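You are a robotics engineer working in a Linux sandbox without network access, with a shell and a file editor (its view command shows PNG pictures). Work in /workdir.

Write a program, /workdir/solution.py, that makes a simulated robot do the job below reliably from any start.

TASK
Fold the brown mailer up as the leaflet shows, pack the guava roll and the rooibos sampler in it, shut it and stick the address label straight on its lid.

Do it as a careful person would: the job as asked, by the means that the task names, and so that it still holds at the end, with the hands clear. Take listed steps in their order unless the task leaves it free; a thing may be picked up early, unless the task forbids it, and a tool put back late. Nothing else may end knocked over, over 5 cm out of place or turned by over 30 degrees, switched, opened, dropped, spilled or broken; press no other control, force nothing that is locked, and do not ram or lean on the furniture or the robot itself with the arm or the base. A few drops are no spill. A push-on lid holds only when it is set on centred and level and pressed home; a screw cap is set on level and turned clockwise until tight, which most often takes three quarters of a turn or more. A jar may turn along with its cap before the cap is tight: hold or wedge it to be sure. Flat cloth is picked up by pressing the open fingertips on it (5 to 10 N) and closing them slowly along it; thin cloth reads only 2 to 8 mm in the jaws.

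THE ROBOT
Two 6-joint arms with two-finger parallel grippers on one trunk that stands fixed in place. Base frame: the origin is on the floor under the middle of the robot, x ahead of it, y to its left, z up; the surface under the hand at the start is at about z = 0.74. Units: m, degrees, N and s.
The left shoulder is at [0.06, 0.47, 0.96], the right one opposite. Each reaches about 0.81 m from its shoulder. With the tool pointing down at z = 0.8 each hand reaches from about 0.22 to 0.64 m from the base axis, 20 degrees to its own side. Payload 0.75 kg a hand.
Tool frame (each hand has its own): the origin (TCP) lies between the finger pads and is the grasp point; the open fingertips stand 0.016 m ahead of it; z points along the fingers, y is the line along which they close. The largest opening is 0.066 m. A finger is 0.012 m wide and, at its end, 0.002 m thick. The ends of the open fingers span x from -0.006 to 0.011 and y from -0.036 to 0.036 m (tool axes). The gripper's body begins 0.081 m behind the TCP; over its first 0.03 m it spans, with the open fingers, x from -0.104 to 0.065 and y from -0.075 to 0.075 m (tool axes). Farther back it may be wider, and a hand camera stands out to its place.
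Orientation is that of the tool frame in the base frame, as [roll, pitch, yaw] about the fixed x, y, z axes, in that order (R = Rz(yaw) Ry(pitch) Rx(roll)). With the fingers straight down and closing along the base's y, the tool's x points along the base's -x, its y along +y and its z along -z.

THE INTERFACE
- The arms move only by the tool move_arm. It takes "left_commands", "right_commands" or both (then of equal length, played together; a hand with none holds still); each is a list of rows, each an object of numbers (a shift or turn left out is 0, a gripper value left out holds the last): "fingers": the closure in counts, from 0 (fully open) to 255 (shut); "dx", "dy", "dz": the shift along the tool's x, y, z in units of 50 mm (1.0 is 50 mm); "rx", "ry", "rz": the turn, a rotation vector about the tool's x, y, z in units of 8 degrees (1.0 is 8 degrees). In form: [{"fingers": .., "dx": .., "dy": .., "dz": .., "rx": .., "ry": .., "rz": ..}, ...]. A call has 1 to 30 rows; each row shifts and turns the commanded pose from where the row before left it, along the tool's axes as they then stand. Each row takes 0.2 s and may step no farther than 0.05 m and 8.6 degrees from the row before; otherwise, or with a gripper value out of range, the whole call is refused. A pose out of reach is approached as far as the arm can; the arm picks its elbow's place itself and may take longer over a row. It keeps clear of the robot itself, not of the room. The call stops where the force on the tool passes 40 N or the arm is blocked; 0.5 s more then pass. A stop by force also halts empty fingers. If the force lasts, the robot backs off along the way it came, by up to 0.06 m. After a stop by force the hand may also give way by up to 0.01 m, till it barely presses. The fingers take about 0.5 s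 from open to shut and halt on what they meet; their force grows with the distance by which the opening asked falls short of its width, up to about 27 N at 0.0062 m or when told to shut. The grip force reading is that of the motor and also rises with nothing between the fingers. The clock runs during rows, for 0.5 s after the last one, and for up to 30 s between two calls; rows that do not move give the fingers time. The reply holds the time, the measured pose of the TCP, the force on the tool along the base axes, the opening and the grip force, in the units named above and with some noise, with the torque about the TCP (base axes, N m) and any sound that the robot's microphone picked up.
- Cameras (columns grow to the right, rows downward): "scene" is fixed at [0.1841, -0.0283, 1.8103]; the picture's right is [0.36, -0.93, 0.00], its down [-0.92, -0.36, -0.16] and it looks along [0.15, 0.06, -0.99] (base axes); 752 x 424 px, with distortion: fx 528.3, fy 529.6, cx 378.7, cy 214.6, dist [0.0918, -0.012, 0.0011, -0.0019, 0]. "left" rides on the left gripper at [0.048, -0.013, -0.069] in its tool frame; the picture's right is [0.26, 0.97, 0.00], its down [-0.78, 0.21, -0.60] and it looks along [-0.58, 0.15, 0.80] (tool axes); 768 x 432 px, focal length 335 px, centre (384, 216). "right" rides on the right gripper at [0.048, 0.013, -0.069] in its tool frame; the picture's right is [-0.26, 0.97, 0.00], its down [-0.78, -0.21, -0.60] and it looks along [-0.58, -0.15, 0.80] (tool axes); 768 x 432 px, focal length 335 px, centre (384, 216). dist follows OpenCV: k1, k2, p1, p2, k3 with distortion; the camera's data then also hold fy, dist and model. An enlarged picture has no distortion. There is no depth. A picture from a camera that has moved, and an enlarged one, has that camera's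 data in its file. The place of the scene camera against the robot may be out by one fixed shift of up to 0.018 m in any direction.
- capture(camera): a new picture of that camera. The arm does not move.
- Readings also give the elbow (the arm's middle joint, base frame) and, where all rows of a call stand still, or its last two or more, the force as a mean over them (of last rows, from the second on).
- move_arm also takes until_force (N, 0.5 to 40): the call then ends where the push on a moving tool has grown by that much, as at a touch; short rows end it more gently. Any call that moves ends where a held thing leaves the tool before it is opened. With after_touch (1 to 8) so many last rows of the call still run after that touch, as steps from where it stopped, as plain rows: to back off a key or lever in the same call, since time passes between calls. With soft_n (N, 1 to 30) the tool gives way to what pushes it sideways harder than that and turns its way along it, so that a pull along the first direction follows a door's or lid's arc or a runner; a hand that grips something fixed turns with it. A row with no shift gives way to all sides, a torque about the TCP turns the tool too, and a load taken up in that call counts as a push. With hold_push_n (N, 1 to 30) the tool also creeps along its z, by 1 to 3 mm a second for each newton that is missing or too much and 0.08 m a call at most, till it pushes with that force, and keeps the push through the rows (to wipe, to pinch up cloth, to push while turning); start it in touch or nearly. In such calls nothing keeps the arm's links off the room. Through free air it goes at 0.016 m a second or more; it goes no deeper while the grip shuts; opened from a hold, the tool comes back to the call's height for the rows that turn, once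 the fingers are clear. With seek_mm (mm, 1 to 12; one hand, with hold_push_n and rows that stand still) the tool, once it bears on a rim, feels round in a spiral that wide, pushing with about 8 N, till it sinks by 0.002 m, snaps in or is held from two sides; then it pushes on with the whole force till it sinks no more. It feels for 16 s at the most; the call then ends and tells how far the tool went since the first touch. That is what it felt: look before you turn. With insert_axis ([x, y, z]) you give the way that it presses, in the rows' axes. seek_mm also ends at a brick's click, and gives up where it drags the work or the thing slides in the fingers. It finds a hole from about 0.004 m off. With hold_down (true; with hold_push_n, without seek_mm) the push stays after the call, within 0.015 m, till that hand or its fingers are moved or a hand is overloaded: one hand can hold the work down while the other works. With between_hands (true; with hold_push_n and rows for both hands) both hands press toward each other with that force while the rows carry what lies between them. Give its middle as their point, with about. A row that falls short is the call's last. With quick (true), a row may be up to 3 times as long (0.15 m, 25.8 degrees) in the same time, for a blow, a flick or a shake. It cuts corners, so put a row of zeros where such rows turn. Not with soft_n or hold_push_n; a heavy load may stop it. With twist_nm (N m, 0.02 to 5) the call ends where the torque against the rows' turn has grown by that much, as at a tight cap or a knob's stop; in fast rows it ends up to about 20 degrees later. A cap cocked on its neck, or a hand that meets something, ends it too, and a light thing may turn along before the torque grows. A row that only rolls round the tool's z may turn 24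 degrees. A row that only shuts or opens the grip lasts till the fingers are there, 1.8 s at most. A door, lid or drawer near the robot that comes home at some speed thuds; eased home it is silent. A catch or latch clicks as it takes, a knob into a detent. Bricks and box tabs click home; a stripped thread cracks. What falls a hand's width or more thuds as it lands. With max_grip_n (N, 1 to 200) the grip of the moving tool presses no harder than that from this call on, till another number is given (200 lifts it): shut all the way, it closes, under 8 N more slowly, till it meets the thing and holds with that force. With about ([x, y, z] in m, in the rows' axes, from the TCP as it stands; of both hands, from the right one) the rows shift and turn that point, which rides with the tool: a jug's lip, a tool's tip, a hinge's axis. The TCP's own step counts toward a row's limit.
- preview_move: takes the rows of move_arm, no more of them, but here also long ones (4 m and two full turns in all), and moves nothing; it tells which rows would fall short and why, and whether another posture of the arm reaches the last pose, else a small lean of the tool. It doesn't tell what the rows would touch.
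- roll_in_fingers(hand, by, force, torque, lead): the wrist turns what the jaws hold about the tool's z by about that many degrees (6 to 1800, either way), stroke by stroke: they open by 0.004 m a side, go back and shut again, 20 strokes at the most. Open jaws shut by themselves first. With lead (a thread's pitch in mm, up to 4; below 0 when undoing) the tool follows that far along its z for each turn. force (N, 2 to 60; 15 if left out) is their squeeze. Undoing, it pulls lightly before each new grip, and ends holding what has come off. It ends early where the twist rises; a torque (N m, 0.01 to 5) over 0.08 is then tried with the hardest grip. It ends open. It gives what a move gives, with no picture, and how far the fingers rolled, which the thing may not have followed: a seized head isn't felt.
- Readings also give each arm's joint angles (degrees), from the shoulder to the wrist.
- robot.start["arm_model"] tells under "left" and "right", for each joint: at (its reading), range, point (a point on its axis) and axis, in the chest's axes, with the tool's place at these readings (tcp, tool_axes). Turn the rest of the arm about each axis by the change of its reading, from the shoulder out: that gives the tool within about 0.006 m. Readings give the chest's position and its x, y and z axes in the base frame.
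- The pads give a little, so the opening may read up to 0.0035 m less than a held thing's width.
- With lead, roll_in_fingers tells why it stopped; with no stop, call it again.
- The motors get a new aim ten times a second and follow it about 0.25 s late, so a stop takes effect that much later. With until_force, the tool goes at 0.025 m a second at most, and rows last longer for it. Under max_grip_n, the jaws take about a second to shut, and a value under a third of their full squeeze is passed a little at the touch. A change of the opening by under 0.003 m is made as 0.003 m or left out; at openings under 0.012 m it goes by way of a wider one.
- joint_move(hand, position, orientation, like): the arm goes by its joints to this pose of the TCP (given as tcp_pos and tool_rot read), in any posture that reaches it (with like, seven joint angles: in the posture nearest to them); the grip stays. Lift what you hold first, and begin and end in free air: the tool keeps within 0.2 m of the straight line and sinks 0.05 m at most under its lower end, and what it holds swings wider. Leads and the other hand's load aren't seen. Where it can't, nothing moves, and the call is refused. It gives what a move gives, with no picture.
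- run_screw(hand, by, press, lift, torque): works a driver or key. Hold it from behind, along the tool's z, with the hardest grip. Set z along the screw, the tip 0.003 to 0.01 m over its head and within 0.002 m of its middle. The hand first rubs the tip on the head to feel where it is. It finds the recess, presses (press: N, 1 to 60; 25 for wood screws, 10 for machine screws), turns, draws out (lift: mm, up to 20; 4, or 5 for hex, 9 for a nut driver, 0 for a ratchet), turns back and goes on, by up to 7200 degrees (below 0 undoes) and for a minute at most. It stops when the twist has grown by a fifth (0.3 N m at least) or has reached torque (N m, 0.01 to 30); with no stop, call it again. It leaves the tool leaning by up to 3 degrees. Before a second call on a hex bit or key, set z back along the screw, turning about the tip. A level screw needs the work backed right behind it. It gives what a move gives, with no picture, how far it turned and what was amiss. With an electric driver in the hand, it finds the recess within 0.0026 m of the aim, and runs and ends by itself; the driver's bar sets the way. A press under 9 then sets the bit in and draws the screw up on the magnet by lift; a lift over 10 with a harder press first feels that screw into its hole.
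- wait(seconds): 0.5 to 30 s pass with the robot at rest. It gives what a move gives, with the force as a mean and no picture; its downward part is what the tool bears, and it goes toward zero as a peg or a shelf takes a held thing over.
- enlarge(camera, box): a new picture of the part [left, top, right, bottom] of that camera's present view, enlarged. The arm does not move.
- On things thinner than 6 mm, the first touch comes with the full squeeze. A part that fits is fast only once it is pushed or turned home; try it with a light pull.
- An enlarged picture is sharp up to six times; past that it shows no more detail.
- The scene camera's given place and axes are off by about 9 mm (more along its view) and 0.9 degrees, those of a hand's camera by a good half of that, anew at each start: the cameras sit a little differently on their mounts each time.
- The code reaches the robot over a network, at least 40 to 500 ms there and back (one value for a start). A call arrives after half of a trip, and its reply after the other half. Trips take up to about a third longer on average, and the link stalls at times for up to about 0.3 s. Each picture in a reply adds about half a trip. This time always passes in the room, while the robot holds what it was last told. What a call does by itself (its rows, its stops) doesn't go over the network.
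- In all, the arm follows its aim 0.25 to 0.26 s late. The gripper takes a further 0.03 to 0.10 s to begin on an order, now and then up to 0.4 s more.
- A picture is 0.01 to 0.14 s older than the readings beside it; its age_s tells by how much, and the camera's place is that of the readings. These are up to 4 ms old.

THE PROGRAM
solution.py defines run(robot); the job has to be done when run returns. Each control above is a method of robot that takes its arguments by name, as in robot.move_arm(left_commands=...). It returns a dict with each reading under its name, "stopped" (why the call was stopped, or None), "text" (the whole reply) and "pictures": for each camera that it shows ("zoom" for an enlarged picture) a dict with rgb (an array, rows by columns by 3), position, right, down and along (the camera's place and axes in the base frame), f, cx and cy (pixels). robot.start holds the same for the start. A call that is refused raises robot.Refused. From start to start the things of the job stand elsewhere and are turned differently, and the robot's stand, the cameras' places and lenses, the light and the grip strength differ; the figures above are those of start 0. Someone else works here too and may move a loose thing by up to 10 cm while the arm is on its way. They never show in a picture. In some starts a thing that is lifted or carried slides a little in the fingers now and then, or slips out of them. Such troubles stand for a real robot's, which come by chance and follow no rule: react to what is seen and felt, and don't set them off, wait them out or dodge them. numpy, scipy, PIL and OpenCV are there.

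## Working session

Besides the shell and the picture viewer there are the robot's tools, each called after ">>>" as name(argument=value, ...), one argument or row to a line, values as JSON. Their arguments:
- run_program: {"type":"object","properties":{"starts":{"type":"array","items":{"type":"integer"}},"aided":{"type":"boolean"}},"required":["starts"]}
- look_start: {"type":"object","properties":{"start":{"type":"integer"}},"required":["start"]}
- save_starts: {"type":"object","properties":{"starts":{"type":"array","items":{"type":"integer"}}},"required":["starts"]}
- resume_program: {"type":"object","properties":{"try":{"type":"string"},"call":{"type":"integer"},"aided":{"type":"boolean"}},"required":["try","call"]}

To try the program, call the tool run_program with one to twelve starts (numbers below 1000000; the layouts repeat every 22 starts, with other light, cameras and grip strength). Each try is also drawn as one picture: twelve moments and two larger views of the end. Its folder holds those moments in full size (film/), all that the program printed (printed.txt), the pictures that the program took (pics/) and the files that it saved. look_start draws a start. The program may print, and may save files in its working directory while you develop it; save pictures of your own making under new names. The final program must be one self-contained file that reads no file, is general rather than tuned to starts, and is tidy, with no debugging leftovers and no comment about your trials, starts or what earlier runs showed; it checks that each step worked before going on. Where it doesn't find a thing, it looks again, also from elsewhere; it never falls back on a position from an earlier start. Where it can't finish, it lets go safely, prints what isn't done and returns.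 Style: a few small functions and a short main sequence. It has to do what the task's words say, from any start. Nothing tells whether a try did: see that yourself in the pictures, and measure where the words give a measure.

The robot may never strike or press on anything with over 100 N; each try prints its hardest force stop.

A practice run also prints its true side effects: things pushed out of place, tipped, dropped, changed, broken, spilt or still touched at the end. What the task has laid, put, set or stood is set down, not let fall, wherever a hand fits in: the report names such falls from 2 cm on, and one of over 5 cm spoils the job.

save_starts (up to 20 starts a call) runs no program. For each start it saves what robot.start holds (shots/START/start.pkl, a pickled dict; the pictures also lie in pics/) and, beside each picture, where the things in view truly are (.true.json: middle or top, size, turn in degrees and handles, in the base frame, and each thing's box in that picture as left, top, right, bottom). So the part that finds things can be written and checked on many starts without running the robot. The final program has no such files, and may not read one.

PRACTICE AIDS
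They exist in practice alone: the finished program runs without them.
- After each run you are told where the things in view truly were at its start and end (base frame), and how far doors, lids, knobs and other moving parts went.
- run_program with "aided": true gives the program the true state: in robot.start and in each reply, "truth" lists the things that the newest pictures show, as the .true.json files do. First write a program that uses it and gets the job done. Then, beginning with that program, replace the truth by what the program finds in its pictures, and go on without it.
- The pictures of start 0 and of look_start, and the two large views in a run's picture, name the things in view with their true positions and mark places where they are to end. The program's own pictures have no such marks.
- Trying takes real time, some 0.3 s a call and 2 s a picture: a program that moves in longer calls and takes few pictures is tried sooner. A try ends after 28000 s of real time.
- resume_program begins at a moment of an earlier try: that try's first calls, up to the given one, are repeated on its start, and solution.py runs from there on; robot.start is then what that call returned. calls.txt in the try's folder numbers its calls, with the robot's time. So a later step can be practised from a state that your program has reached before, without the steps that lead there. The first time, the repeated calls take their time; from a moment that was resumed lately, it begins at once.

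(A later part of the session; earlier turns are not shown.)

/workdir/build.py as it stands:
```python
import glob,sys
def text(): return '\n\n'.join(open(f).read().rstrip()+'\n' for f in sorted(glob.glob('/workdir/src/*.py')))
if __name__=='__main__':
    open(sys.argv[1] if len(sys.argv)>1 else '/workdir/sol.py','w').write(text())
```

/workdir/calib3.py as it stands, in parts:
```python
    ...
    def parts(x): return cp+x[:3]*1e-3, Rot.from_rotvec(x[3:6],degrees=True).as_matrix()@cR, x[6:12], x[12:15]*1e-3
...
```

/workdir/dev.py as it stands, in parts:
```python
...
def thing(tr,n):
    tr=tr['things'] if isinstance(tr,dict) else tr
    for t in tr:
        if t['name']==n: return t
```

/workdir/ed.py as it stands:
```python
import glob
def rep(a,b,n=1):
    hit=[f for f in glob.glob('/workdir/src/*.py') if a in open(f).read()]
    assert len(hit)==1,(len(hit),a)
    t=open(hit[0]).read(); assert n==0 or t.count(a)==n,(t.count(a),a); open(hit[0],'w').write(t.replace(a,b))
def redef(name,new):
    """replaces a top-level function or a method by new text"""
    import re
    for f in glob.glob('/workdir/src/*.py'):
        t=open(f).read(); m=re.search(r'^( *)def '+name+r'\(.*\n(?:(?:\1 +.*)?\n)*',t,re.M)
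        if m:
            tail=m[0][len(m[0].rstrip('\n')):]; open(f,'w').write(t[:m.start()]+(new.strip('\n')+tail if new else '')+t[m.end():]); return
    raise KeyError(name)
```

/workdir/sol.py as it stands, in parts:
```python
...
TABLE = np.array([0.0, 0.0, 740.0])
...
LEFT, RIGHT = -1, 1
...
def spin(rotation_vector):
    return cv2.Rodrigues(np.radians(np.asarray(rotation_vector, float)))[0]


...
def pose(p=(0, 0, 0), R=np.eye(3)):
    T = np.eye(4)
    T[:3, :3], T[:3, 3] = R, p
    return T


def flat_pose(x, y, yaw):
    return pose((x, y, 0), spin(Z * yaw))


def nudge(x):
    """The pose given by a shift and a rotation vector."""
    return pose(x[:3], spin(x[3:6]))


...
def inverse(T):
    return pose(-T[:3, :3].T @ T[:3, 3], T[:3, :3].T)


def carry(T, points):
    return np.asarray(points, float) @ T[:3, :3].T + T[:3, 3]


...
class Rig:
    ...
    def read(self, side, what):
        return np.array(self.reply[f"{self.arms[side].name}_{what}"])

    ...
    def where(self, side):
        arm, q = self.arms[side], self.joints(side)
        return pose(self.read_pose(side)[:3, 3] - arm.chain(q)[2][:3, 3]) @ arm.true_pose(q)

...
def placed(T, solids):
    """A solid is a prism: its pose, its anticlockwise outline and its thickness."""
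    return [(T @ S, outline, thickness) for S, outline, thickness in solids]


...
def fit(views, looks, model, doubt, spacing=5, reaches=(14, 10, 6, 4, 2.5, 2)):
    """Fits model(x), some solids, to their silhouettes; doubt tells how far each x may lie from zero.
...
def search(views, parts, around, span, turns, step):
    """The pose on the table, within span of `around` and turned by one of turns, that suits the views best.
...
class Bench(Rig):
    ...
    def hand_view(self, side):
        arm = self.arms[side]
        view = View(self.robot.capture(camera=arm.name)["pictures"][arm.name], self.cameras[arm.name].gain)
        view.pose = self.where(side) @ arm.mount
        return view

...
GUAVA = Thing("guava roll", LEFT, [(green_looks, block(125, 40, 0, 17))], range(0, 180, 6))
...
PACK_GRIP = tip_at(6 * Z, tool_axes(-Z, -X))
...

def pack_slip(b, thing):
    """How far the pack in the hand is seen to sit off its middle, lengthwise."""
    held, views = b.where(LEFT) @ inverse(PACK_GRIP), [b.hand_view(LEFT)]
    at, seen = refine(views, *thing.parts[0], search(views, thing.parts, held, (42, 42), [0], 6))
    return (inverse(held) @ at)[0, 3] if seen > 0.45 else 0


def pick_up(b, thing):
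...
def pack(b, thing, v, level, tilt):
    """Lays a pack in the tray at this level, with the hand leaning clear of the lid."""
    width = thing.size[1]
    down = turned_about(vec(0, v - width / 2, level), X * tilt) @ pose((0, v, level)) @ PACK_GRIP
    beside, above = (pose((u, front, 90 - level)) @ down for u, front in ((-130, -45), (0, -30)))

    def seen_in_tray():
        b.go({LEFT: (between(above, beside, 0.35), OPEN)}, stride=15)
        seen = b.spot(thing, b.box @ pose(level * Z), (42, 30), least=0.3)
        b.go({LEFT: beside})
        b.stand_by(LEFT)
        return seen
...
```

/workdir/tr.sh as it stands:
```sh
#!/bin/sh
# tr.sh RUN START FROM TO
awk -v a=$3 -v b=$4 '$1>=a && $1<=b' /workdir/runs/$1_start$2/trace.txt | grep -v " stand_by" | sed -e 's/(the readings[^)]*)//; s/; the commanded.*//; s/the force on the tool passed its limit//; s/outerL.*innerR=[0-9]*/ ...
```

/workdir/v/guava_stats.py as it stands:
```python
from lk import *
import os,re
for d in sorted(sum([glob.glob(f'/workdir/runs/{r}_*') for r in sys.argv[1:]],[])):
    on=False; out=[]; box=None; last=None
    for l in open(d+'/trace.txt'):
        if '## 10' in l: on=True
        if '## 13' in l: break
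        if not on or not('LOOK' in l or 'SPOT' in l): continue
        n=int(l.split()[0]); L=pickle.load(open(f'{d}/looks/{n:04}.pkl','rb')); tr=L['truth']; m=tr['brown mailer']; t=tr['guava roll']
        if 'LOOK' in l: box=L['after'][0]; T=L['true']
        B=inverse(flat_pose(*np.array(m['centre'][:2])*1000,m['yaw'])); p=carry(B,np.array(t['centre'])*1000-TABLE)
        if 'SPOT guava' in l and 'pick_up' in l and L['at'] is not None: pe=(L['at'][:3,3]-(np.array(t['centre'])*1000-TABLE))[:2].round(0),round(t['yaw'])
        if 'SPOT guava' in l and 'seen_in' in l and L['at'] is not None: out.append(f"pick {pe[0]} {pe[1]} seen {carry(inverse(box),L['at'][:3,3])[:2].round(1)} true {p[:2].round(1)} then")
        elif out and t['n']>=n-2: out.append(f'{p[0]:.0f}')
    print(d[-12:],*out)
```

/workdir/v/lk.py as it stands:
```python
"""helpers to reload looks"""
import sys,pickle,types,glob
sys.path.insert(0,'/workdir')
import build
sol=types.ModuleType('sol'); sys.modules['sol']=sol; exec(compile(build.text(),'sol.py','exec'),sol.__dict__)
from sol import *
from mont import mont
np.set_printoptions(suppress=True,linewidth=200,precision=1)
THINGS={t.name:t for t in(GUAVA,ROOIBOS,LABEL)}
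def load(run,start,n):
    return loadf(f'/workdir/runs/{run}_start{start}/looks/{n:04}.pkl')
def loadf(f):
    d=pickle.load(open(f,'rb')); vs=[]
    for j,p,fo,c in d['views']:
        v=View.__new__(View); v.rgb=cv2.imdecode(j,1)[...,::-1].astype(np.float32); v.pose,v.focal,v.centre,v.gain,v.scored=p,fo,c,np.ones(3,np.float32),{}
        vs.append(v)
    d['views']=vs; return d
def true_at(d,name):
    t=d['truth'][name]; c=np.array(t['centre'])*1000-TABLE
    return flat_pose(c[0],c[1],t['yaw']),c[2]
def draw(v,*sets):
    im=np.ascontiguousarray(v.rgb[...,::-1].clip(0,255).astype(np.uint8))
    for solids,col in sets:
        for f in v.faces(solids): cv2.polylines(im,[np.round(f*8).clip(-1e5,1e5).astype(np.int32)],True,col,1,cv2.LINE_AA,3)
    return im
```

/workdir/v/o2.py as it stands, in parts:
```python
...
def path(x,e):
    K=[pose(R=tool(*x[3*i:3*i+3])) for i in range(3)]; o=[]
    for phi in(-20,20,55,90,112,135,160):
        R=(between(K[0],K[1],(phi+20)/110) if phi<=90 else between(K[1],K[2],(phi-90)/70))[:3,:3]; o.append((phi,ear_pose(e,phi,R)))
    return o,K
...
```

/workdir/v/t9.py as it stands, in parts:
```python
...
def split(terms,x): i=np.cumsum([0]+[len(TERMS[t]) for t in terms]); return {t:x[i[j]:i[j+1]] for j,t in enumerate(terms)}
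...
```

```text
truly, at the start (base frame, m): brown mailer middle [0.374, -0.088, 0.741], turned -135.0 degrees; guava roll middle [0.558, 0.133, 0.748], turned -28.0 degrees; brown mailer inside top [0.377, -0.091, 0.743], turned -135.0 degrees; rooibos sampler middle [0.495, 0.256, 0.749], turned -71.0 degrees; address label middle [0.325, -0.38, 0.815], turned -110.0 degrees; brown mailer right back ear middle [0.352, -0.229, 0.741], turned to 0.0 degrees (shut 90.0, open 0.0); brown mailer right outer wall middle [0.287, -0.174, 0.741], turned to -0.0 degrees (shut 90.0, open 0.0); brown mailer right lid wing middle [0.421, -0.283, 0.741], turned to 0.0 degrees (shut 90.0, open 0.0); brown mailer right wall top middle [0.263, -0.198, 0.741], turned to 0.0 degrees (shut 90.0, open 0.0); brown mailer back wall middle [0.435, -0.149, 0.741], turned to -0.0 degrees (shut 90.0, open 0.0); brown mailer right inner wall middle [0.24, -0.22, 0.741], turned to 0.0 degrees (shut 90.0, open 0.0); label feeder middle [0.365, -0.395, 0.777], turned -110.0 degrees; brown mailer lid middle [0.494, -0.209, 0.741], turned to -0.0 degrees (shut 90.0, open 0.0); brown mailer left front ear middle [0.396, 0.053, 0.741], turned to -0.0 degrees (shut 90.0, open 0.0); brown mailer right front ear middle [0.233, -0.109, 0.741], turned to -0.0 degrees (shut 90.0, open 0.0); brown mailer front wall middle [0.314, -0.027, 0.741], turned to 0.0 degrees (shut 90.0, open 0.0)
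truly, at the end (base frame, m): brown mailer middle [0.411, -0.004, 0.741], turned -92.0 degrees; address label middle [0.411, -0.003, 0.8], turned -92.0 degrees; label feeder middle [0.364, -0.395, 0.777], turned -110.0 degrees; brown mailer right wall top middle [0.408, -0.095, 0.801], turned to 89.9 degrees (shut 90.0, open 0.0); brown mailer left wall top middle [0.415, 0.086, 0.801], turned to 86.7 degrees (shut 90.0, open 0.0); brown mailer right outer wall middle [0.407, -0.098, 0.771], turned to 89.5 degrees (shut 90.0, open 0.0); brown mailer left outer wall middle [0.415, 0.089, 0.771], turned to 89.5 degrees (shut 90.0, open 0.0); brown mailer right inner wall middle [0.408, -0.091, 0.772], turned to 89.4 degrees (shut 90.0, open 0.0); brown mailer left inner wall middle [0.415, 0.082, 0.772], turned to 92.6 degrees (shut 90.0, open 0.0); brown mailer right lid wing middle [0.409, -0.081, 0.777], turned to 103.2 degrees (shut 90.0, open 0.0); brown mailer left lid wing middle [0.415, 0.073, 0.777], turned to 103.2 degrees (shut 90.0, open 0.0); brown mailer lid middle [0.412, -0.004, 0.798], turned to 91.5 degrees (shut 90.0, open 0.0); white plug middle [0.433, 0.48, 0.746], turned 169.0 degrees; brown mailer front wall middle [0.355, -0.002, 0.771], turned to 89.5 degrees (shut 90.0, open 0.0); brown mailer tuck flap middle [0.358, -0.002, 0.77], turned to 88.1 degrees (shut 90.0, open 0.0); brown mailer back wall middle [0.467, -0.007, 0.771], turned to 90.9 degrees (shut 90.0, open 0.0)
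truly, parts that move: brown mailer right back ear turns from 90 (shut) to 0 (open) degrees: 0 at the start, -10.7 to 155.4 on the way, 89.5 at the end; brown mailer right outer wall turns from 90 (shut) to 0 (open) degrees: -0 at the start, -0 to 90.5 on the way, 89.5 at the end; brown mailer right lid wing turns from 90 (shut) to 0 (open) degrees: 0 at the start, -2.5 to 172 on the way, 103.2 at the end; brown mailer right wall top turns from 90 (shut) to 0 (open) degrees: 0 at the start, -0.2 to 99.1 on the way, 89.9 at the end; brown mailer back wall turns from 90 (shut) to 0 (open) degrees: -0 at the start, -0.1 to 92.4 on the way, 90.9 at the end; brown mailer right inner wall turns from 90 (shut) to 0 (open) degrees: 0 at the start, 0 to 107.5 on the way, 89.4 at the end; brown mailer lid turns from 90 (shut) to 0 (open) degrees: -0 at the start, -1.3 to 91.5 on the way, 91.5 at the end; brown mailer left front ear turns from 90 (shut) to 0 (open) degrees: -0 at the start, -13.2 to 152.6 on the way, 89.5 at the end
DONE

start 321: the program ran to its end; ended at 1110 s after 578 calls; force stops 0; side effects: none; picture: runs/096_start321/film.png
truly, at the start (base frame, m): brown mailer middle [0.292, 0.007, 0.741], turned -102.0 degrees; guava roll middle [0.456, 0.234, 0.748], turned -87.0 degrees; brown mailer inside top [0.295, 0.006, 0.743], turned -102.0 degrees; rooibos sampler middle [0.33, 0.359, 0.749], turned -82.0 degrees; address label middle [0.249, -0.408, 0.815], turned -100.0 degrees; brown mailer right back ear middle [0.351, -0.123, 0.741], turned to 0.0 degrees (shut 90.0, open 0.0); brown mailer right outer wall middle [0.267, -0.114, 0.741], turned to -0.0 degrees (shut 90.0, open 0.0); brown mailer left inner wall middle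 [0.33, 0.191, 0.741], turned to 0.0 degrees (shut 90.0, open 0.0); brown mailer right wall top middle [0.26, -0.146, 0.741], turned to 0.0 degrees (shut 90.0, open 0.0); brown mailer left wall top middle [0.323, 0.159, 0.741], turned to 0.0 degrees (shut 90.0, open 0.0); brown mailer right inner wall middle [0.253, -0.177, 0.741], turned to 0.0 degrees (shut 90.0, open 0.0); brown mailer left outer wall middle [0.316, 0.127, 0.741], turned to -0.0 degrees (shut 90.0, open 0.0); brown mailer right lid wing middle [0.438, -0.13, 0.741], turned to 0.0 degrees (shut 90.0, open 0.0); brown mailer left back ear middle [0.398, 0.102, 0.741], turned to 0.0 degrees (shut 90.0, open 0.0); brown mailer back wall middle [0.376, -0.011, 0.741], turned to -0.0 degrees (shut 90.0, open 0.0); brown mailer right front ear middle [0.185, -0.089, 0.741], turned to -0.0 degrees (shut 90.0, open 0.0)
truly, at the end (base frame, m): brown mailer middle [0.422, 0.015, 0.741], turned -92.0 degrees; address label middle [0.422, 0.016, 0.8], turned -92.0 degrees; brown mailer left wall top middle [0.426, 0.105, 0.801], turned to 87.9 degrees (shut 90.0, open 0.0); brown mailer right wall top middle [0.419, -0.075, 0.8], turned to 91.9 degrees (shut 90.0, open 0.0); brown mailer left outer wall middle [0.426, 0.108, 0.771], turned to 89.5 degrees (shut 90.0, open 0.0); brown mailer left front ear middle [0.394, 0.106, 0.77], turned to 89.5 degrees (shut 90.0, open 0.0); brown mailer right outer wall middle [0.419, -0.079, 0.771], turned to 89.5 degrees (shut 90.0, open 0.0); brown mailer left inner wall middle [0.425, 0.101, 0.772], turned to 91.4 degrees (shut 90.0, open 0.0); brown mailer right inner wall middle [0.419, -0.071, 0.771], turned to 87.4 degrees (shut 90.0, open 0.0); brown mailer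 left lid wing middle [0.426, 0.092, 0.777], turned to 103.2 degrees (shut 90.0, open 0.0); brown mailer right lid wing middle [0.42, -0.062, 0.777], turned to 103.2 degrees (shut 90.0, open 0.0); label feeder middle [0.304, -0.416, 0.777], turned -105.0 degrees; white plug middle [0.342, 0.452, 0.746], turned 175.0 degrees; brown mailer lid middle [0.423, 0.015, 0.798], turned to 91.5 degrees (shut 90.0, open 0.0); brown mailer front wall middle [0.366, 0.017, 0.771], turned to 89.5 degrees (shut 90.0, open 0.0); brown mailer tuck flap middle [0.369, 0.017, 0.77], turned to 88.1 degrees (shut 90.0, open 0.0)
truly, parts that move: brown mailer right back ear turns from 90 (shut) to 0 (open) degrees: 0 at the start, -8.6 to 154.5 on the way, 89.5 at the end; brown mailer right outer wall turns from 90 (shut) to 0 (open) degrees: -0 at the start, -0 to 90.5 on the way, 89.5 at the end; brown mailer left inner wall turns from 90 (shut) to 0 (open) degrees: 0 at the start, -1.6 to 105.2 on the way, 91.4 at the end; brown mailer right wall top turns from 90 (shut) to 0 (open) degrees: 0 at the start, -0.2 to 99.1 on the way, 91.9 at the end; brown mailer left wall top turns from 90 (shut) to 0 (open) degrees: 0 at the start, 0 to 91.4 on the way, 87.9 at the end; brown mailer right inner wall turns from 90 (shut) to 0 (open) degrees: 0 at the start, 0 to 99.1 on the way, 87.4 at the end; brown mailer left outer wall turns from 90 (shut) to 0 (open) degrees: -0 at the start, -0 to 90.4 on the way, 89.5 at the end; brown mailer right lid wing turns from 90 (shut) to 0 (open) degrees: 0 at the start, -1.3 to 172 on the way, 103.2 at the end
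DONE

start 322: the program ran to its end; ended at 1139 s after 667 calls; force stops 0; side effects: none; picture: runs/096_start322/film.png
truly, at the start (base frame, m): brown mailer middle [0.355, -0.089, 0.741], turned -128.0 degrees; guava roll middle [0.528, 0.188, 0.748], turned 79.0 degrees; brown mailer inside top [0.358, -0.092, 0.743], turned -128.0 degrees; rooibos sampler middle [0.403, 0.193, 0.749], turned -127.0 degrees; address label middle [0.418, -0.438, 0.815], turned -86.0 degrees; brown mailer right back ear middle [0.351, -0.232, 0.741], turned to 0.0 degrees (shut 90.0, open 0.0); brown mailer back wall middle [0.423, -0.142, 0.741], turned to -0.0 degrees (shut 90.0, open 0.0); brown mailer right outer wall middle [0.279, -0.186, 0.741], turned to -0.0 degrees (shut 90.0, open 0.0); brown mailer right lid wing middle [0.426, -0.276, 0.741], turned to 0.0 degrees (shut 90.0, open 0.0); brown mailer right wall top middle [0.259, -0.212, 0.741], turned to 0.0 degrees (shut 90.0, open 0.0); brown mailer lid middle [0.489, -0.194, 0.741], turned to -0.0 degrees (shut 90.0, open 0.0); brown mailer right inner wall middle [0.239, -0.237, 0.741], turned to 0.0 degrees (shut 90.0, open 0.0); brown mailer right front ear middle [0.218, -0.127, 0.741], turned to -0.0 degrees (shut 90.0, open 0.0); brown mailer front wall middle [0.288, -0.036, 0.741], turned to 0.0 degrees (shut 90.0, open 0.0); brown mailer left back ear middle [0.493, -0.051, 0.741], turned to 0.0 degrees (shut 90.0, open 0.0); brown mailer left front ear middle [0.359, 0.054, 0.741], turned to -0.0 degrees (shut 90.0, open 0.0)
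truly, at the end (base frame, m): brown mailer middle [0.394, 0.022, 0.741], turned -90.0 degrees; address label middle [0.395, 0.022, 0.801], turned -89.0 degrees; brown mailer left wall top middle [0.394, 0.112, 0.801], turned to 87.4 degrees (shut 90.0, open 0.0); brown mailer right wall top middle [0.395, -0.068, 0.801], turned to 90.3 degrees (shut 90.0, open 0.0); brown mailer left outer wall middle [0.393, 0.116, 0.771], turned to 89.5 degrees (shut 90.0, open 0.0); brown mailer right outer wall middle [0.395, -0.071, 0.771], turned to 89.5 degrees (shut 90.0, open 0.0); brown mailer right front ear middle [0.363, -0.068, 0.77], turned to 89.5 degrees (shut 90.0, open 0.0); brown mailer left inner wall middle [0.394, 0.108, 0.772], turned to 91.9 degrees (shut 90.0, open 0.0); brown mailer right inner wall middle [0.395, -0.064, 0.771], turned to 89.0 degrees (shut 90.0, open 0.0); brown mailer left lid wing middle [0.394, 0.099, 0.778], turned to 103.2 degrees (shut 90.0, open 0.0); brown mailer right lid wing middle [0.395, -0.055, 0.778], turned to 103.2 degrees (shut 90.0, open 0.0); white plug middle [0.355, 0.423, 0.746], turned 174.0 degrees; label feeder middle [0.46, -0.435, 0.777], turned -86.0 degrees; blue plug middle [0.288, 0.459, 0.746], turned 174.0 degrees; brown mailer lid middle [0.395, 0.022, 0.799], turned to 90.3 degrees (shut 90.0, open 0.0); brown mailer tuck flap middle [0.34, 0.022, 0.772], turned to 89.3 degrees (shut 90.0, open 0.0)
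truly, parts that move: brown mailer right back ear turns from 90 (shut) to 0 (open) degrees: 0 at the start, -10.6 to 155.1 on the way, 89.5 at the end; brown mailer back wall turns from 90 (shut) to 0 (open) degrees: -0 at the start, -0 to 92.4 on the way, 91 at the end; brown mailer right outer wall turns from 90 (shut) to 0 (open) degrees: -0 at the start, -0.3 to 90.5 on the way, 89.5 at the end; brown mailer right lid wing turns from 90 (shut) to 0 (open) degrees: 0 at the start, -1 to 172 on the way, 103.2 at the end; brown mailer right wall top turns from 90 (shut) to 0 (open) degrees: 0 at the start, -0.2 to 99.3 on the way, 90.3 at the end; brown mailer lid turns from 90 (shut) to 0 (open) degrees: -0 at the start, -1.5 to 91.5 on the way, 90.3 at the end; brown mailer right inner wall turns from 90 (shut) to 0 (open) degrees: 0 at the start, 0 to 110.4 on the way, 89 at the end; brown mailer right front ear turns from 90 (shut) to 0 (open) degrees: -0 at the start, -17.3 to 157.1 on the way, 89.5 at the end
475 Trying to pack the rooibos sampler: stopped in row 3 (left hand): the held thing left the tool; the commanded pose is now the measured one
DONE

start 327: the program ran to its end; ended at 1108 s after 576 calls; force stops 0; side effects: none; picture: runs/096_start327/film.png
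truly, at the start (base frame, m): brown mailer middle [0.295, -0.061, 0.741], turned -73.0 degrees; guava roll middle [0.489, 0.389, 0.748], turned -117.0 degrees; brown mailer inside top [0.299, -0.06, 0.743], turned -73.0 degrees; rooibos sampler middle [0.238, 0.302, 0.749], turned -64.0 degrees; address label middle [0.407, -0.339, 0.815], turned -78.0 degrees; brown mailer right outer wall middle [0.332, -0.179, 0.741], turned to -0.0 degrees (shut 90.0, open 0.0); brown mailer right wall top middle [0.342, -0.21, 0.741], turned to 0.0 degrees (shut 90.0, open 0.0); brown mailer right back ear middle [0.41, -0.146, 0.741], turned to 0.0 degrees (shut 90.0, open 0.0); brown mailer right front ear middle [0.248, -0.196, 0.741], turned to -0.0 degrees (shut 90.0, open 0.0); brown mailer right inner wall middle [0.351, -0.241, 0.741], turned to 0.0 degrees (shut 90.0, open 0.0); brown mailer back wall middle [0.377, -0.036, 0.741], turned to -0.0 degrees (shut 90.0, open 0.0); brown mailer front wall middle [0.213, -0.087, 0.741], turned to 0.0 degrees (shut 90.0, open 0.0); brown mailer left back ear middle [0.342, 0.074, 0.741], turned to 0.0 degrees (shut 90.0, open 0.0); brown mailer left inner wall middle [0.239, 0.118, 0.741], turned to 0.0 degrees (shut 90.0, open 0.0); brown mailer left wall top middle [0.249, 0.088, 0.741], turned to 0.0 degrees (shut 90.0, open 0.0); brown mailer right lid wing middle [0.49, -0.109, 0.741], turned to 0.0 degrees (shut 90.0, open 0.0)
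truly, at the end (base frame, m): brown mailer middle [0.412, 0.023, 0.741], turned -91.0 degrees; address label middle [0.413, 0.023, 0.801], turned -90.0 degrees; label feeder middle [0.448, -0.33, 0.777], turned -78.0 degrees; brown mailer right wall top middle [0.411, -0.067, 0.801], turned to 89.9 degrees (shut 90.0, open 0.0); brown mailer left wall top middle [0.413, 0.113, 0.801], turned to 85.7 degrees (shut 90.0, open 0.0); brown mailer right outer wall middle [0.411, -0.07, 0.771], turned to 89.5 degrees (shut 90.0, open 0.0); brown mailer left outer wall middle [0.413, 0.117, 0.771], turned to 89.5 degrees (shut 90.0, open 0.0); brown mailer right front ear middle [0.379, -0.067, 0.77], turned to 89.5 degrees (shut 90.0, open 0.0); brown mailer right inner wall middle [0.411, -0.063, 0.772], turned to 89.4 degrees (shut 90.0, open 0.0); brown mailer left inner wall middle [0.413, 0.11, 0.772], turned to 93.6 degrees (shut 90.0, open 0.0); brown mailer right lid wing middle [0.412, -0.054, 0.778], turned to 103.2 degrees (shut 90.0, open 0.0); brown mailer left lid wing middle [0.413, 0.1, 0.778], turned to 103.2 degrees (shut 90.0, open 0.0); brown mailer lid middle [0.413, 0.023, 0.799], turned to 90.6 degrees (shut 90.0, open 0.0); brown mailer tuck flap middle [0.358, 0.024, 0.771], turned to 89.0 degrees (shut 90.0, open 0.0); white plug middle [0.266, 0.48, 0.746], turned -177.0 degrees; brown mailer front wall middle [0.355, 0.024, 0.771], turned to 89.4 degrees (shut 90.0, open 0.0)
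truly, parts that move: brown mailer right outer wall turns from 90 (shut) to 0 (open) degrees: -0 at the start, -0 to 90.4 on the way, 89.5 at the end; brown mailer right wall top turns from 90 (shut) to 0 (open) degrees: 0 at the start, -0.3 to 99.3 on the way, 89.9 at the end; brown mailer right back ear turns from 90 (shut) to 0 (open) degrees: 0 at the start, -11.7 to 153.8 on the way, 89.5 at the end; brown mailer right front ear turns from 90 (shut) to 0 (open) degrees: -0 at the start, -6.7 to 160.5 on the way, 89.5 at the end; brown mailer right inner wall turns from 90 (shut) to 0 (open) degrees: 0 at the start, 0 to 110.5 on the way, 89.4 at the end; brown mailer back wall turns from 90 (shut) to 0 (open) degrees: -0 at the start, -0 to 92.4 on the way, 91 at the end; brown mailer front wall turns from 90 (shut) to 0 (open) degrees: 0 at the start, 0 to 139.6 on the way, 89.4 at the end; brown mailer left back ear turns from 90 (shut) to 0 (open) degrees: 0 at the start, -11.7 to 154 on the way, 89.5 at the end
DONE
```

```bash
cd /workdir; cp -r src old/src_096; for d in runs/096_*; do echo $d $(grep HELD $d/trace.txt | cut -d' ' -f3- | sed 's/ true//'); done; cd v; python guava_stats.py 096; cd ..; ./tr.sh 096 282 406 436 150; echo; ./tr.sh 096 322 468 492 150
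```

```text
runs/096_start272 guava -4.3 (1,3,8,0) guava -4.2 (-0,5,6,19) rooib -3.2 (-1,4,9,0) rooib -3.4 (1,6,7,23)
runs/096_start276 guava 8.6 (-0,3,13,0) rooib -3.4 (1,-0,9,0) guava 3.9 (1,2,12,0) guava 7.3 (2,3,11,19) rooib -3.2 (1,-0,9,0) rooib -3.2 (-1,3,8,23)
runs/096_start281 guava 5.2 (5,2,12,0) guava 3.1 (5,-0,12,0) guava 2.7 (2,3,8,19) rooib -1.4 (1,-4,8,0) rooib 1.1 (3,3,7,23)
runs/096_start282 guava -3.8 (-1,3,9,0) guava -2.0 (-1,4,8,0) guava 1.6 (0,4,10,0) guava 4.6 (-2,2,10,19) rooib -5.7 (-5,-2,8,0) rooib -5.5 (-5,1,7,23)
runs/096_start307 guava -4.4 (-1,-2,8,0) guava -4.4 (2,-0,8,19) rooib -3.7 (0,0,9,0) rooib -3.7 (1,-0,9,23)
runs/096_start308 guava -0.9 (1,4,10,0) guava 2.0 (-0,2,9,19) rooib -1.0 (2,2,9,0) rooib -3.9 (-0,2,6,23)
runs/096_start309 guava -1.2 (1,-1,10,0) guava 1.2 (3,-3,10,0) guava -2.3 (1,-2,9,0) guava 0.6 (2,-1,9,19) rooib -1.5 (3,-0,9,0) rooib 1.2 (2,-1,10,23)
runs/096_start313 guava 1.0 (-3,5,12,0) guava -2.5 (-5,1,9,0) guava 0.9 (-4,-1,11,19) rooib 3.6 (2,3,12,0) rooib 6.2 (-1,-1,12,22)
runs/096_start319 guava 1.3 (5,2,12,0) guava -6.5 (0,3,8,0) guava -6.2 (-1,4,6,19) rooib -1.2 (2,3,10,0) rooib 1.8 (1,5,8,23)
runs/096_start321 guava -0.5 (4,6,10,0) guava -3.5 (3,5,9,0) guava -0.8 (2,2,7,19) rooib -5.6 (-1,5,9,0) rooib -8.0 (-1,2,5,23)
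runs/096_start322 guava 5.4 (3,-1,13,0) rooib -0.8 (-1,-1,12,0) guava 0.9 (1,-1,9,0) guava 5.0 (1,-1,10,19) rooib 4.5 (1,1,12,0) rooib -0.5 (-2,-0,11,0) rooib -6.0 (-1,-2,6,23)
runs/096_start327 guava -2.9 (-1,-6,9,0) guava -0.2 (1,6,7,20) rooib 0.1 (6,5,10,0) rooib 2.8 (4,6,7,23)
407 shift:1160 LOOK [ 3.3 -1.2 -0.7] 1.0 wallb=89 lid=-0 wingL=13 wallf=89  | LG=13 LWT=86 LfE=90 LoW=90 RWT=90 RbE=90 RfE=90 RiW=90 RoW=90
407 ## 10 pack the guava roll t=758 box (396,16,-90)
408 find:936 L(-386,-156,268)e(-1,1,-2)F(5,8,4)g66.0 B(-3,1,1,1) 
410 find:937 SPOT guava True (476,256,15) true (473,262,8,-164,0)
411 pick_u:1382 L(-228,31,120)e(-0,-1,0)F(-7,-11,1)g66.0 B(-3,1,1,1) 
412 expect:929 SPOT guava True (475,258,15) true (473,262,8,-164,0)
413 pick_u:1382 L(-239,68,47)e(1,-1,2)F(-5,-12,1)g66.0 B(-3,1,1,1) 
414 expect:929 SPOT guava True (474,257,15) true (473,262,8,-164,0)
415 land:815 L(-241,79,25)e(0,1,0)F(-6,-12,3)g66.0 B(-3,1,1,1) 
416 land:817 L(-241,80,9)e(1,3,3)F(3,4,4)g66.0 B(-3,1,1,1) 
417 pick_u:1385 L(-241,79,7)e(0,1,1)F(-0,1,4)g39.4 B(-3,1,1,1) 
418 HELD guava -2.0 true (-1,4,8,0)
419 pack:1449 L(-242,77,99)e(0,0,0)F(2,3,2)g19.5 B(-3,1,1,1)  STOP stopped in row 4 (left hand): the held thing left the tool
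419 !! Trying to pack the guava roll: stopped in row 4 (left hand): the held thing left the tool
420 let_go:833 L(-244,76,100)e(-2,-1,1)F(0,-1,-8)g13.1 B(-3,1,1,1) 
421 let_go:835 L(-243,77,102)e(-1,0,3)F(3,6,-4)g44.1 B(-3,1,1,1) 
422 let_go:837 L(-244,76,174)e(-2,-1,-0)F(-1,-1,-7)g44.1 B(-3,1,1,1) 
424 let_go:833 R(232,-17,159)e(1,1,0)F(-3,2,-4)g66.0 B(-3,1,1,1) 
426 let_go:833 L(-255,-20,160)e(-0,0,0)F(6,12,-1)g66.0 B(-3,1,1,1) 
428 let_go:833 R(255,-20,160)e(0,0,0)F(-8,11,-1)g66.0 B(-3,1,1,1) 
432 pack:1443 LOOK [ 2.8 -1.2 -0.7] 0.99 wallb=89 lid=0 wingL=14 wallf=89  | LG=13 LWT=86 LfE=90 LiW=93 LoW=90 RWT=90 RfE=90 RoW=90
433 pack:1444 L(-133,-39,101)e(-3,-0,-2)F(-10,-7,2)g66.0 B(-3,1,1,1) 
434 seen_i:1436 L(-48,-29,101)e(-2,0,-1)F(-13,-7,-0)g66.0 B(-3,1,1,1) 
435 seen_i:1437 SPOT guava False true (471,264,8,-163,0)
436 seen_i:1438 L(-132,-37,102)e(-2,2,-0)F(12,8,-3)g66.0 B(-3,1,1,1) 

468 expect:929 SPOT rooib True (406,272,54) true (405,272,9,-126,0)
469 pick_u:1382 L(-248,1,46)e(2,-1,1)F(3,3,5)g65.7 B(-0,-8,1,1) 
470 expect:929 SPOT rooib True (405,271,54) true (405,272,9,-126,0)
471 land:815 L(-256,5,25)e(1,-2,0)F(1,1,4)g65.7 B(-0,-8,1,1) 
472 land:817 L(-259,3,4)e(-2,-4,-2)F(-5,-9,4)g65.7 B(-0,-8,1,1) 
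473 pick_u:1385 L(-259,4,3)e(-1,-3,-3)F(-5,-9,2)g45.2 B(-0,-8,1,1) 
474 HELD rooib 4.5 true (1,1,12,0)
475 pack:1449 L(-256,9,96)e(0,0,0)F(1,2,1)g25.5 B(-0,-8,1,1)  STOP stopped in row 3 (left hand): the held thing left the tool
475 !! Trying to pack the rooibos sampler: stopped in row 3 (left hand): the held thing left the tool
476 let_go:833 L(-257,8,96)e(-0,-1,0)F(-0,-0,-5)g19.2 B(-0,-8,1,1) 
477 let_go:835 L(-256,8,96)e(-0,-1,1)F(-1,-3,-7)g50.3 B(-0,-8,1,1) 
478 let_go:837 L(-258,8,168)e(-2,-1,-2)F(1,-1,-7)g50.3 B(-0,-8,1,1) 
480 let_go:833 R(231,-23,159)e(1,1,-0)F(-7,8,-2)g65.8 B(-0,-8,1,1) 
482 let_go:833 L(-256,-20,159)e(-1,-1,-1)F(6,11,-1)g66.0 B(-0,-8,1,1) 
484 let_go:833 R(254,-19,159)e(-1,1,-1)F(-8,11,-0)g65.8 B(-0,-8,1,1) 
488 pack:1443 LOOK [-0.7  2.4  0.1] 0.98 wallb=89 lid=-0 wingL=14 wallf=89  | LG=12 LWT=88 LbE=90 LfE=90 LiW=92 LoW=90 RWT=90 RfE=90 RiW=89 RoW=90
489 pack:1444 L(-132,-34,103)e(-2,-0,-1)F(-10,-6,2)g66.0 B(1,-2,1,-0) 
490 seen_i:1436 L(-48,-25,101)e(-2,-2,-4)F(-14,-6,1)g66.0 B(1,-2,1,-0) 
491 seen_i:1437 SPOT rooib False true (407,271,9,-127,0)
492 seen_i:1438 L(-129,-34,104)e(1,-1,-0)F(13,6,-3)g66.0 B(1,-2,1,-0) Traceback (most recent call last):
  File "/workdir/v/guava_stats.py", line 13, in <module>
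    if 'SPOT guava' in l and 'seen_in' in l and L['at'] is not None: out.append(f"pick {pe[0]} {pe[1]} seen {carry(inverse(box),L['at'][:3,3])[:2].round(1)} true {p[:2].round(1)} then")
                                                                                        ^^
NameError: name 'pe' is not defined. Did you mean: 're'?
```

```bash
cd /workdir/v && sed -i "s/and 'pick_up' in l and/and ('pick_up' in l or 'expect_un' in l) and/" guava_stats.py && python guava_stats.py 096 | cut -c1-100; cat > t_held.py <<'E'
from lk import *
rows=[]
for d in sorted(glob.glob('/workdir/runs/096_*')):
    lines=[l for l in open(d+'/trace.txt') if 'HELD' in l and not l.strip().endswith(',0)')]; o=[]
    for l in lines:
        n=int(l.split()[0]); L=loadf(f'{d}/looks/{n:04}.pkl'); th=THINGS[L['thing']]; held=L['held']; v=L['views']
        near=search(v,th.parts,held,(42,42),[0],6)
        x,C,seen=fit(v,th.parts[0][0],lambda x:placed(near@nudge(x),th.parts[0][1]),(20,20,6,.01,.01,8))
        p=(inverse(held)@near@nudge(x))[:3,3]
        # where it ended
        m=next(int(k.split()[0]) for k in open(d+'/trace.txt') if 'seen_in' in k and 'SPOT' in k and int(k.split()[0])>n)
        tr=loadf(f'{d}/looks/{m:04}.pkl')['truth']; M=tr['brown mailer']; u=carry(inverse(flat_pose(*np.array(M['centre'][:2])*1000,M['yaw'])),np.array(tr[th.name]['centre'])*1000-TABLE)[0]
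        rows.append([th is GUAVA,u+L['x'],L['x'],p[0],p[2]]); o.append(f"{u+L['x']:.1f}: {L['x']:.1f} {p} sd{np.sqrt(C[0,0]):.1f} {seen:.2f}")
    print(d[-3:],*o,sep=' | ')
R=np.array(rows,float)
for g in(1,0):
    r=R[R[:,0]==g]; print('none',r[:,1].mean().round(1),r[:,1].std().round(1),'flat',(r[:,1]-r[:,2]).mean().round(1),(r[:,1]-r[:,2]).std().round(1),'z',(r[:,1]-r[:,3]).mean().round(1),(r[:,1]-r[:,3]).std().round(1))
E
python t_held.py
```

```text
096_start272 pick [-3.  1.] -74 seen [ 7.8 10.7] true [ 4.2 12.9] then 4 4 4 4 4 4 4 5 5 5 5 5 5 5
096_start276 pick [-3.  1.] -65 seen [-5.3  8.4] true [-5.8 11.1] then -6 -6 -6 -6 -6 -6 -5 -5 -5 -5
096_start281 pick [-4.  4.] 143 seen [ 2.2 10.3] true [ 0.2 13. ] then 0 0 0 0 0 0 -0 0 0 -0 0
096_start282 pick [ 1. -5.] -163 seen [-0.1 11.3] true [-2.8 12.1] then -3 -3 -3 -3 -3 -3 -3 -3 -3 -
096_start307 pick [-2.  2.] 177 seen [ 5.6 10.2] true [ 4.2 10.9] then 4 4 4 4 4 4 4 5 5 5 4
096_start308 pick [-4.  2.] -71 seen [-1.4  9.1] true [-1. 11.] then -1 -1 -1 -1 -1 -1 -1 -1 -1 -1 -
096_start309 pick [1. 3.] -64 seen [ 0.5 10.7] true [-0.8 12. ] then -1 -1 -1 -1 -1 -1 -1 -1 -1 0 0
096_start313 pick [ 1. -3.] -31 seen [0.4 8.4] true [-0.6 11. ] then -1 -1 -1 -1 -1 -1 -0 -1 -1 -0 -
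096_start319 pick [-5.  2.] -58 seen [ 4.2 11.2] true [ 2.2 12. ] then 2 2 2 2 2 2 3 3 3 3 3
096_start321 pick [-6.  5.] -88 seen [0.7 9.3] true [ 0.2 11. ] then 0 0 0 0 0 0 -0 0 1 -0 -1
096_start322 pick [1. 2.] 110 seen [-6.2  9.5] true [-2.8 11.1] then -3 -3 -3 -3 -3 -3 -3 -3 -3 -3 -
096_start327 pick [-6.  2.] -117 seen [ 0.8 10.5] true [ 0.4 12. ] then 0 0 0 0 0 0 0 0 1 1 -0 0
272 | 0.0: -4.2 [ 2.   0.2 -4.3] sd1.1 1.00 | 0.8: -3.4 [ 0.9  0.2 -3.3] sd0.9 1.00
276 | 1.5: 7.3 [4.3 0.3 0.1] sd1.1 1.00 | -1.9: -3.2 [-0.4  0.2 -2.1] sd1.0 1.00
281 | 2.9: 2.7 [ 4.9  0.3 -3.5] sd1.1 1.00 | 3.4: 1.1 [ 2.6  0.2 -3.4] sd1.0 0.95
282 | 1.8: 4.6 [ 4.1  0.5 -1.5] sd1.1 1.00 | -2.2: -5.5 [-2.3  0.3 -2.9] sd0.8 1.00
307 | -0.2: -4.4 [ 1.2  0.4 -4.1] sd1.1 1.00 | -3.5: -3.7 [-0.2  0.4 -2.9] sd1.0 1.00
308 | 1.0: 2.0 [ 2.2  0.4 -2. ] sd1.1 1.00 | 2.1: -3.9 [ 1.3  0.2 -4.5] sd0.9 1.00
309 | -0.2: 0.6 [ 1.   0.6 -2.2] sd1.1 1.00 | 3.5: 1.2 [ 0.5  0.4 -1.7] sd0.9 1.00
313 | 0.3: 0.9 [ 1.7  0.3 -2.5] sd1.1 1.00 | 4.6: 6.2 [ 3.7  0.3 -0.2] sd1.0 0.97
319 | -4.0: -6.2 [-0.9  0.5 -4. ] sd1.1 1.00 | -1.0: 1.8 [ 0.9  0.3 -1.5] sd1.0 1.00
321 | -0.6: -0.8 [ 1.6  0.5 -3.6] sd1.0 1.00 | -3.7: -8.0 [-1.8  0.2 -5.7] sd0.9 1.00
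322 | 2.2: 5.0 [ 3.7  0.1 -1.1] sd1.0 1.00 | -1.7: -6.0 [-0.1  0.  -4.7] sd0.9 0.97
327 | 0.2: -0.2 [ 1.2  0.5 -3. ] sd1.0 1.00 | 1.4: 2.8 [ 2.5  0.4 -2. ] sd0.9 1.00
none 0.4 1.7 flat -0.2 2.8 z -1.9 0.6
none 0.1 2.7 flat 1.9 2.6 z -0.5 1.6
```

```bash
cd /workdir && cat > /tmp/e.py <<'E'
import sys; sys.path.insert(0,'/workdir')
from ed import *
redef('pack_slip','''def pack_slip(b, thing):
    """How far the pack in the hand is seen to sit off its middle, lengthwise."""
    held, views, (looks, solids) = b.where(LEFT) @ inverse(PACK_GRIP), [b.hand_view(LEFT)], thing.parts[0]
    near = search(views, thing.parts, held, (42, 42), [0], 6)
    x, _, seen = fit(views, looks, lambda x: placed(near @ pose(x[:3], spin(Z * x[3])), solids), (20, 20, 6, 8))
    return carry(inverse(held) @ near, x[:3])[0] if seen > 0.45 else 0
''')
rep('@ pose((0, v, level)) @ PACK_GRIP','@ pose((1.5, v, level)) @ PACK_GRIP')
E
python /tmp/e.py; cat build.py; python build.py /tmp/s.py; awk 'length>120{print FILENAME":"FNR": "length}' /tmp/s.py; python -m pyflakes /tmp/s.py 2>&1 | head; cat src/e_calibration.py; python - <<'E'
import ast,re
t=open('/tmp/s.py').read(); tree=ast.parse(t)
names=[n.name for n in ast.walk(tree) if isinstance(n,(ast.FunctionDef,ast.ClassDef))]+[x.id for n in tree.body if isinstance(n,ast.Assign) for x in ast.walk(n.targets[0]) if isinstance(x,ast.Name)]
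print([n for n in names if len(re.findall(r'\b'+n+r'\b',t))<2])
print(sorted([(n.end_lineno-n.lineno+1,n.name) for n in ast.walk(tree) if isinstance(n,ast.FunctionDef)])[-10:])
E
```

```text
import glob,sys
def text(): return '\n\n'.join(open(f).read().rstrip()+'\n' for f in sorted(glob.glob('/workdir/src/*.py')))
if __name__=='__main__':
    open(sys.argv[1] if len(sys.argv)>1 else '/workdir/sol.py','w').write(text())
/tmp/s.py:313: 123
/tmp/s.py:404: 121
/tmp/s.py:679: 122
/tmp/s.py:762: 121
/tmp/s.py:1258: 122
python3.13: No module named pyflakes
# ---------------------------------------------------------------- calibration

BLANK = mailer_solids({})
FINGERS = [(pose((0, s * 32.5, 15.4), spin(X * (90 + s * lean))), vec((-5.6, -25), (14.7, -25), (9.5, 0), (-1, 0)), 0)
           for s in (-1, 1) for lean in (0, 20)]
ARM_DOUBT = np.r_[1, 0.8, 0.8, 3, 1.2, 2.2, [0.3] * 12, 3, 3, 2.5, 0.35, 0.35, 0.1, 4, 4, 5, 0.45, 0.45, 0.45]


def sight_camera(views, looks, solids, at, doubt, **options):
    """The pose of the camera of these views against solids seen near `at`, its covariance and the share seen."""
    camera = views[0].pose
    x, covariance, seen = fit(views, looks, lambda x: placed(camera @ inverse(camera @ nudge(x)) @ at, solids),
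                              np.repeat(doubt, 3), **options)
    return inverse(at) @ camera @ nudge(x), covariance, seen


def fingertip_rays(mount):
    tips = carry(inverse(mount), [TIP - Y * OPEN / 2, TIP + Y * OPEN / 2])
    return np.ravel(tips[:, :2] / tips[:, 2:])


def sight_fingers(views, mount):
    """The directions in which a hand's camera sees its own open fingertips."""
    view = copy(views[0])
    view.rgb, view.pose, view.scored = np.percentile([v.rgb for v in views], 65, axis=0), mount, {}
    at = search([view], [(dark_looks, FINGERS)], np.eye(4), (16, 16), [0], 1.5)
    return fingertip_rays(sight_camera([view], dark_looks, FINGERS, at, (15, 3), spacing=1, reaches=(4, 3, 2, 1, 0.5))[0])


def sight_blank(view, near, **options):
    """A camera's pose against the flat blank, the matrix that whitens that pose's error, and the share seen."""
    camera, covariance, seen = sight_camera([view], card_looks, BLANK, near, (12, 4), **options)
    return camera, np.linalg.inv(np.linalg.cholesky(covariance + np.diag(np.repeat([0.25, 0.06], 3) ** 2))), seen


def adjust(arms, sightings, blanks):
    """Sets the arms' errors so as to explain all sightings; returns the blank's poses and each sighting's misfit.

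    A sighting is an arm's side, its joint readings, which of the blank's poses it saw, and what sight_blank gave.
    """
    doubt = np.r_[ARM_DOUBT, ARM_DOUBT, [30, 30, 3] * len(blanks)]

    def explain(x):
        for arm, own in zip(arms.values(), x[:60].reshape(2, 5, 6)):
            arm.joint_errors, arm.base, arm.mount = own[:3], nudge(own[3]), arm.told_mount @ nudge(own[4])
            arm.base = pose(arm.shoulder) @ arm.base @ pose(-arm.shoulder)
        places = [T @ flat_pose(*step) for T, step in zip(blanks, x[60:].reshape(-1, 3))]
        return places, [weight @ nudge_of(inverse(places[k] @ camera) @ arms[s].true_pose(q) @ arms[s].mount)
                        for s, q, k, camera, weight in sightings]

    def residuals(x):
        views = [r / (1 + r @ r / 20) ** 0.25 for r in explain(x)[1]]
        tips = [(fingertip_rays(arm.mount) - arm.tip_rays) / 0.002 for arm in arms.values() if arm.tip_rays is not None]
        return np.hstack(views + tips + [x / doubt])

    places, misfits = explain(least_squares(residuals, 0 * doubt, x_scale=doubt, ftol=1e-4, method="lm").x)
    return places, vec(*map(np.linalg.norm, misfits))
['run']
[(21, '__init__'), (21, 'pick_up'), (21, 'raise_front_wall'), (21, 'squeeze_side'), (22, 'adjust'), (22, 'fit'), (22, 'roll_side'), (26, 'mailer_panels'), (34, 'pack'), (38, 'raise_back_wall')]
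```

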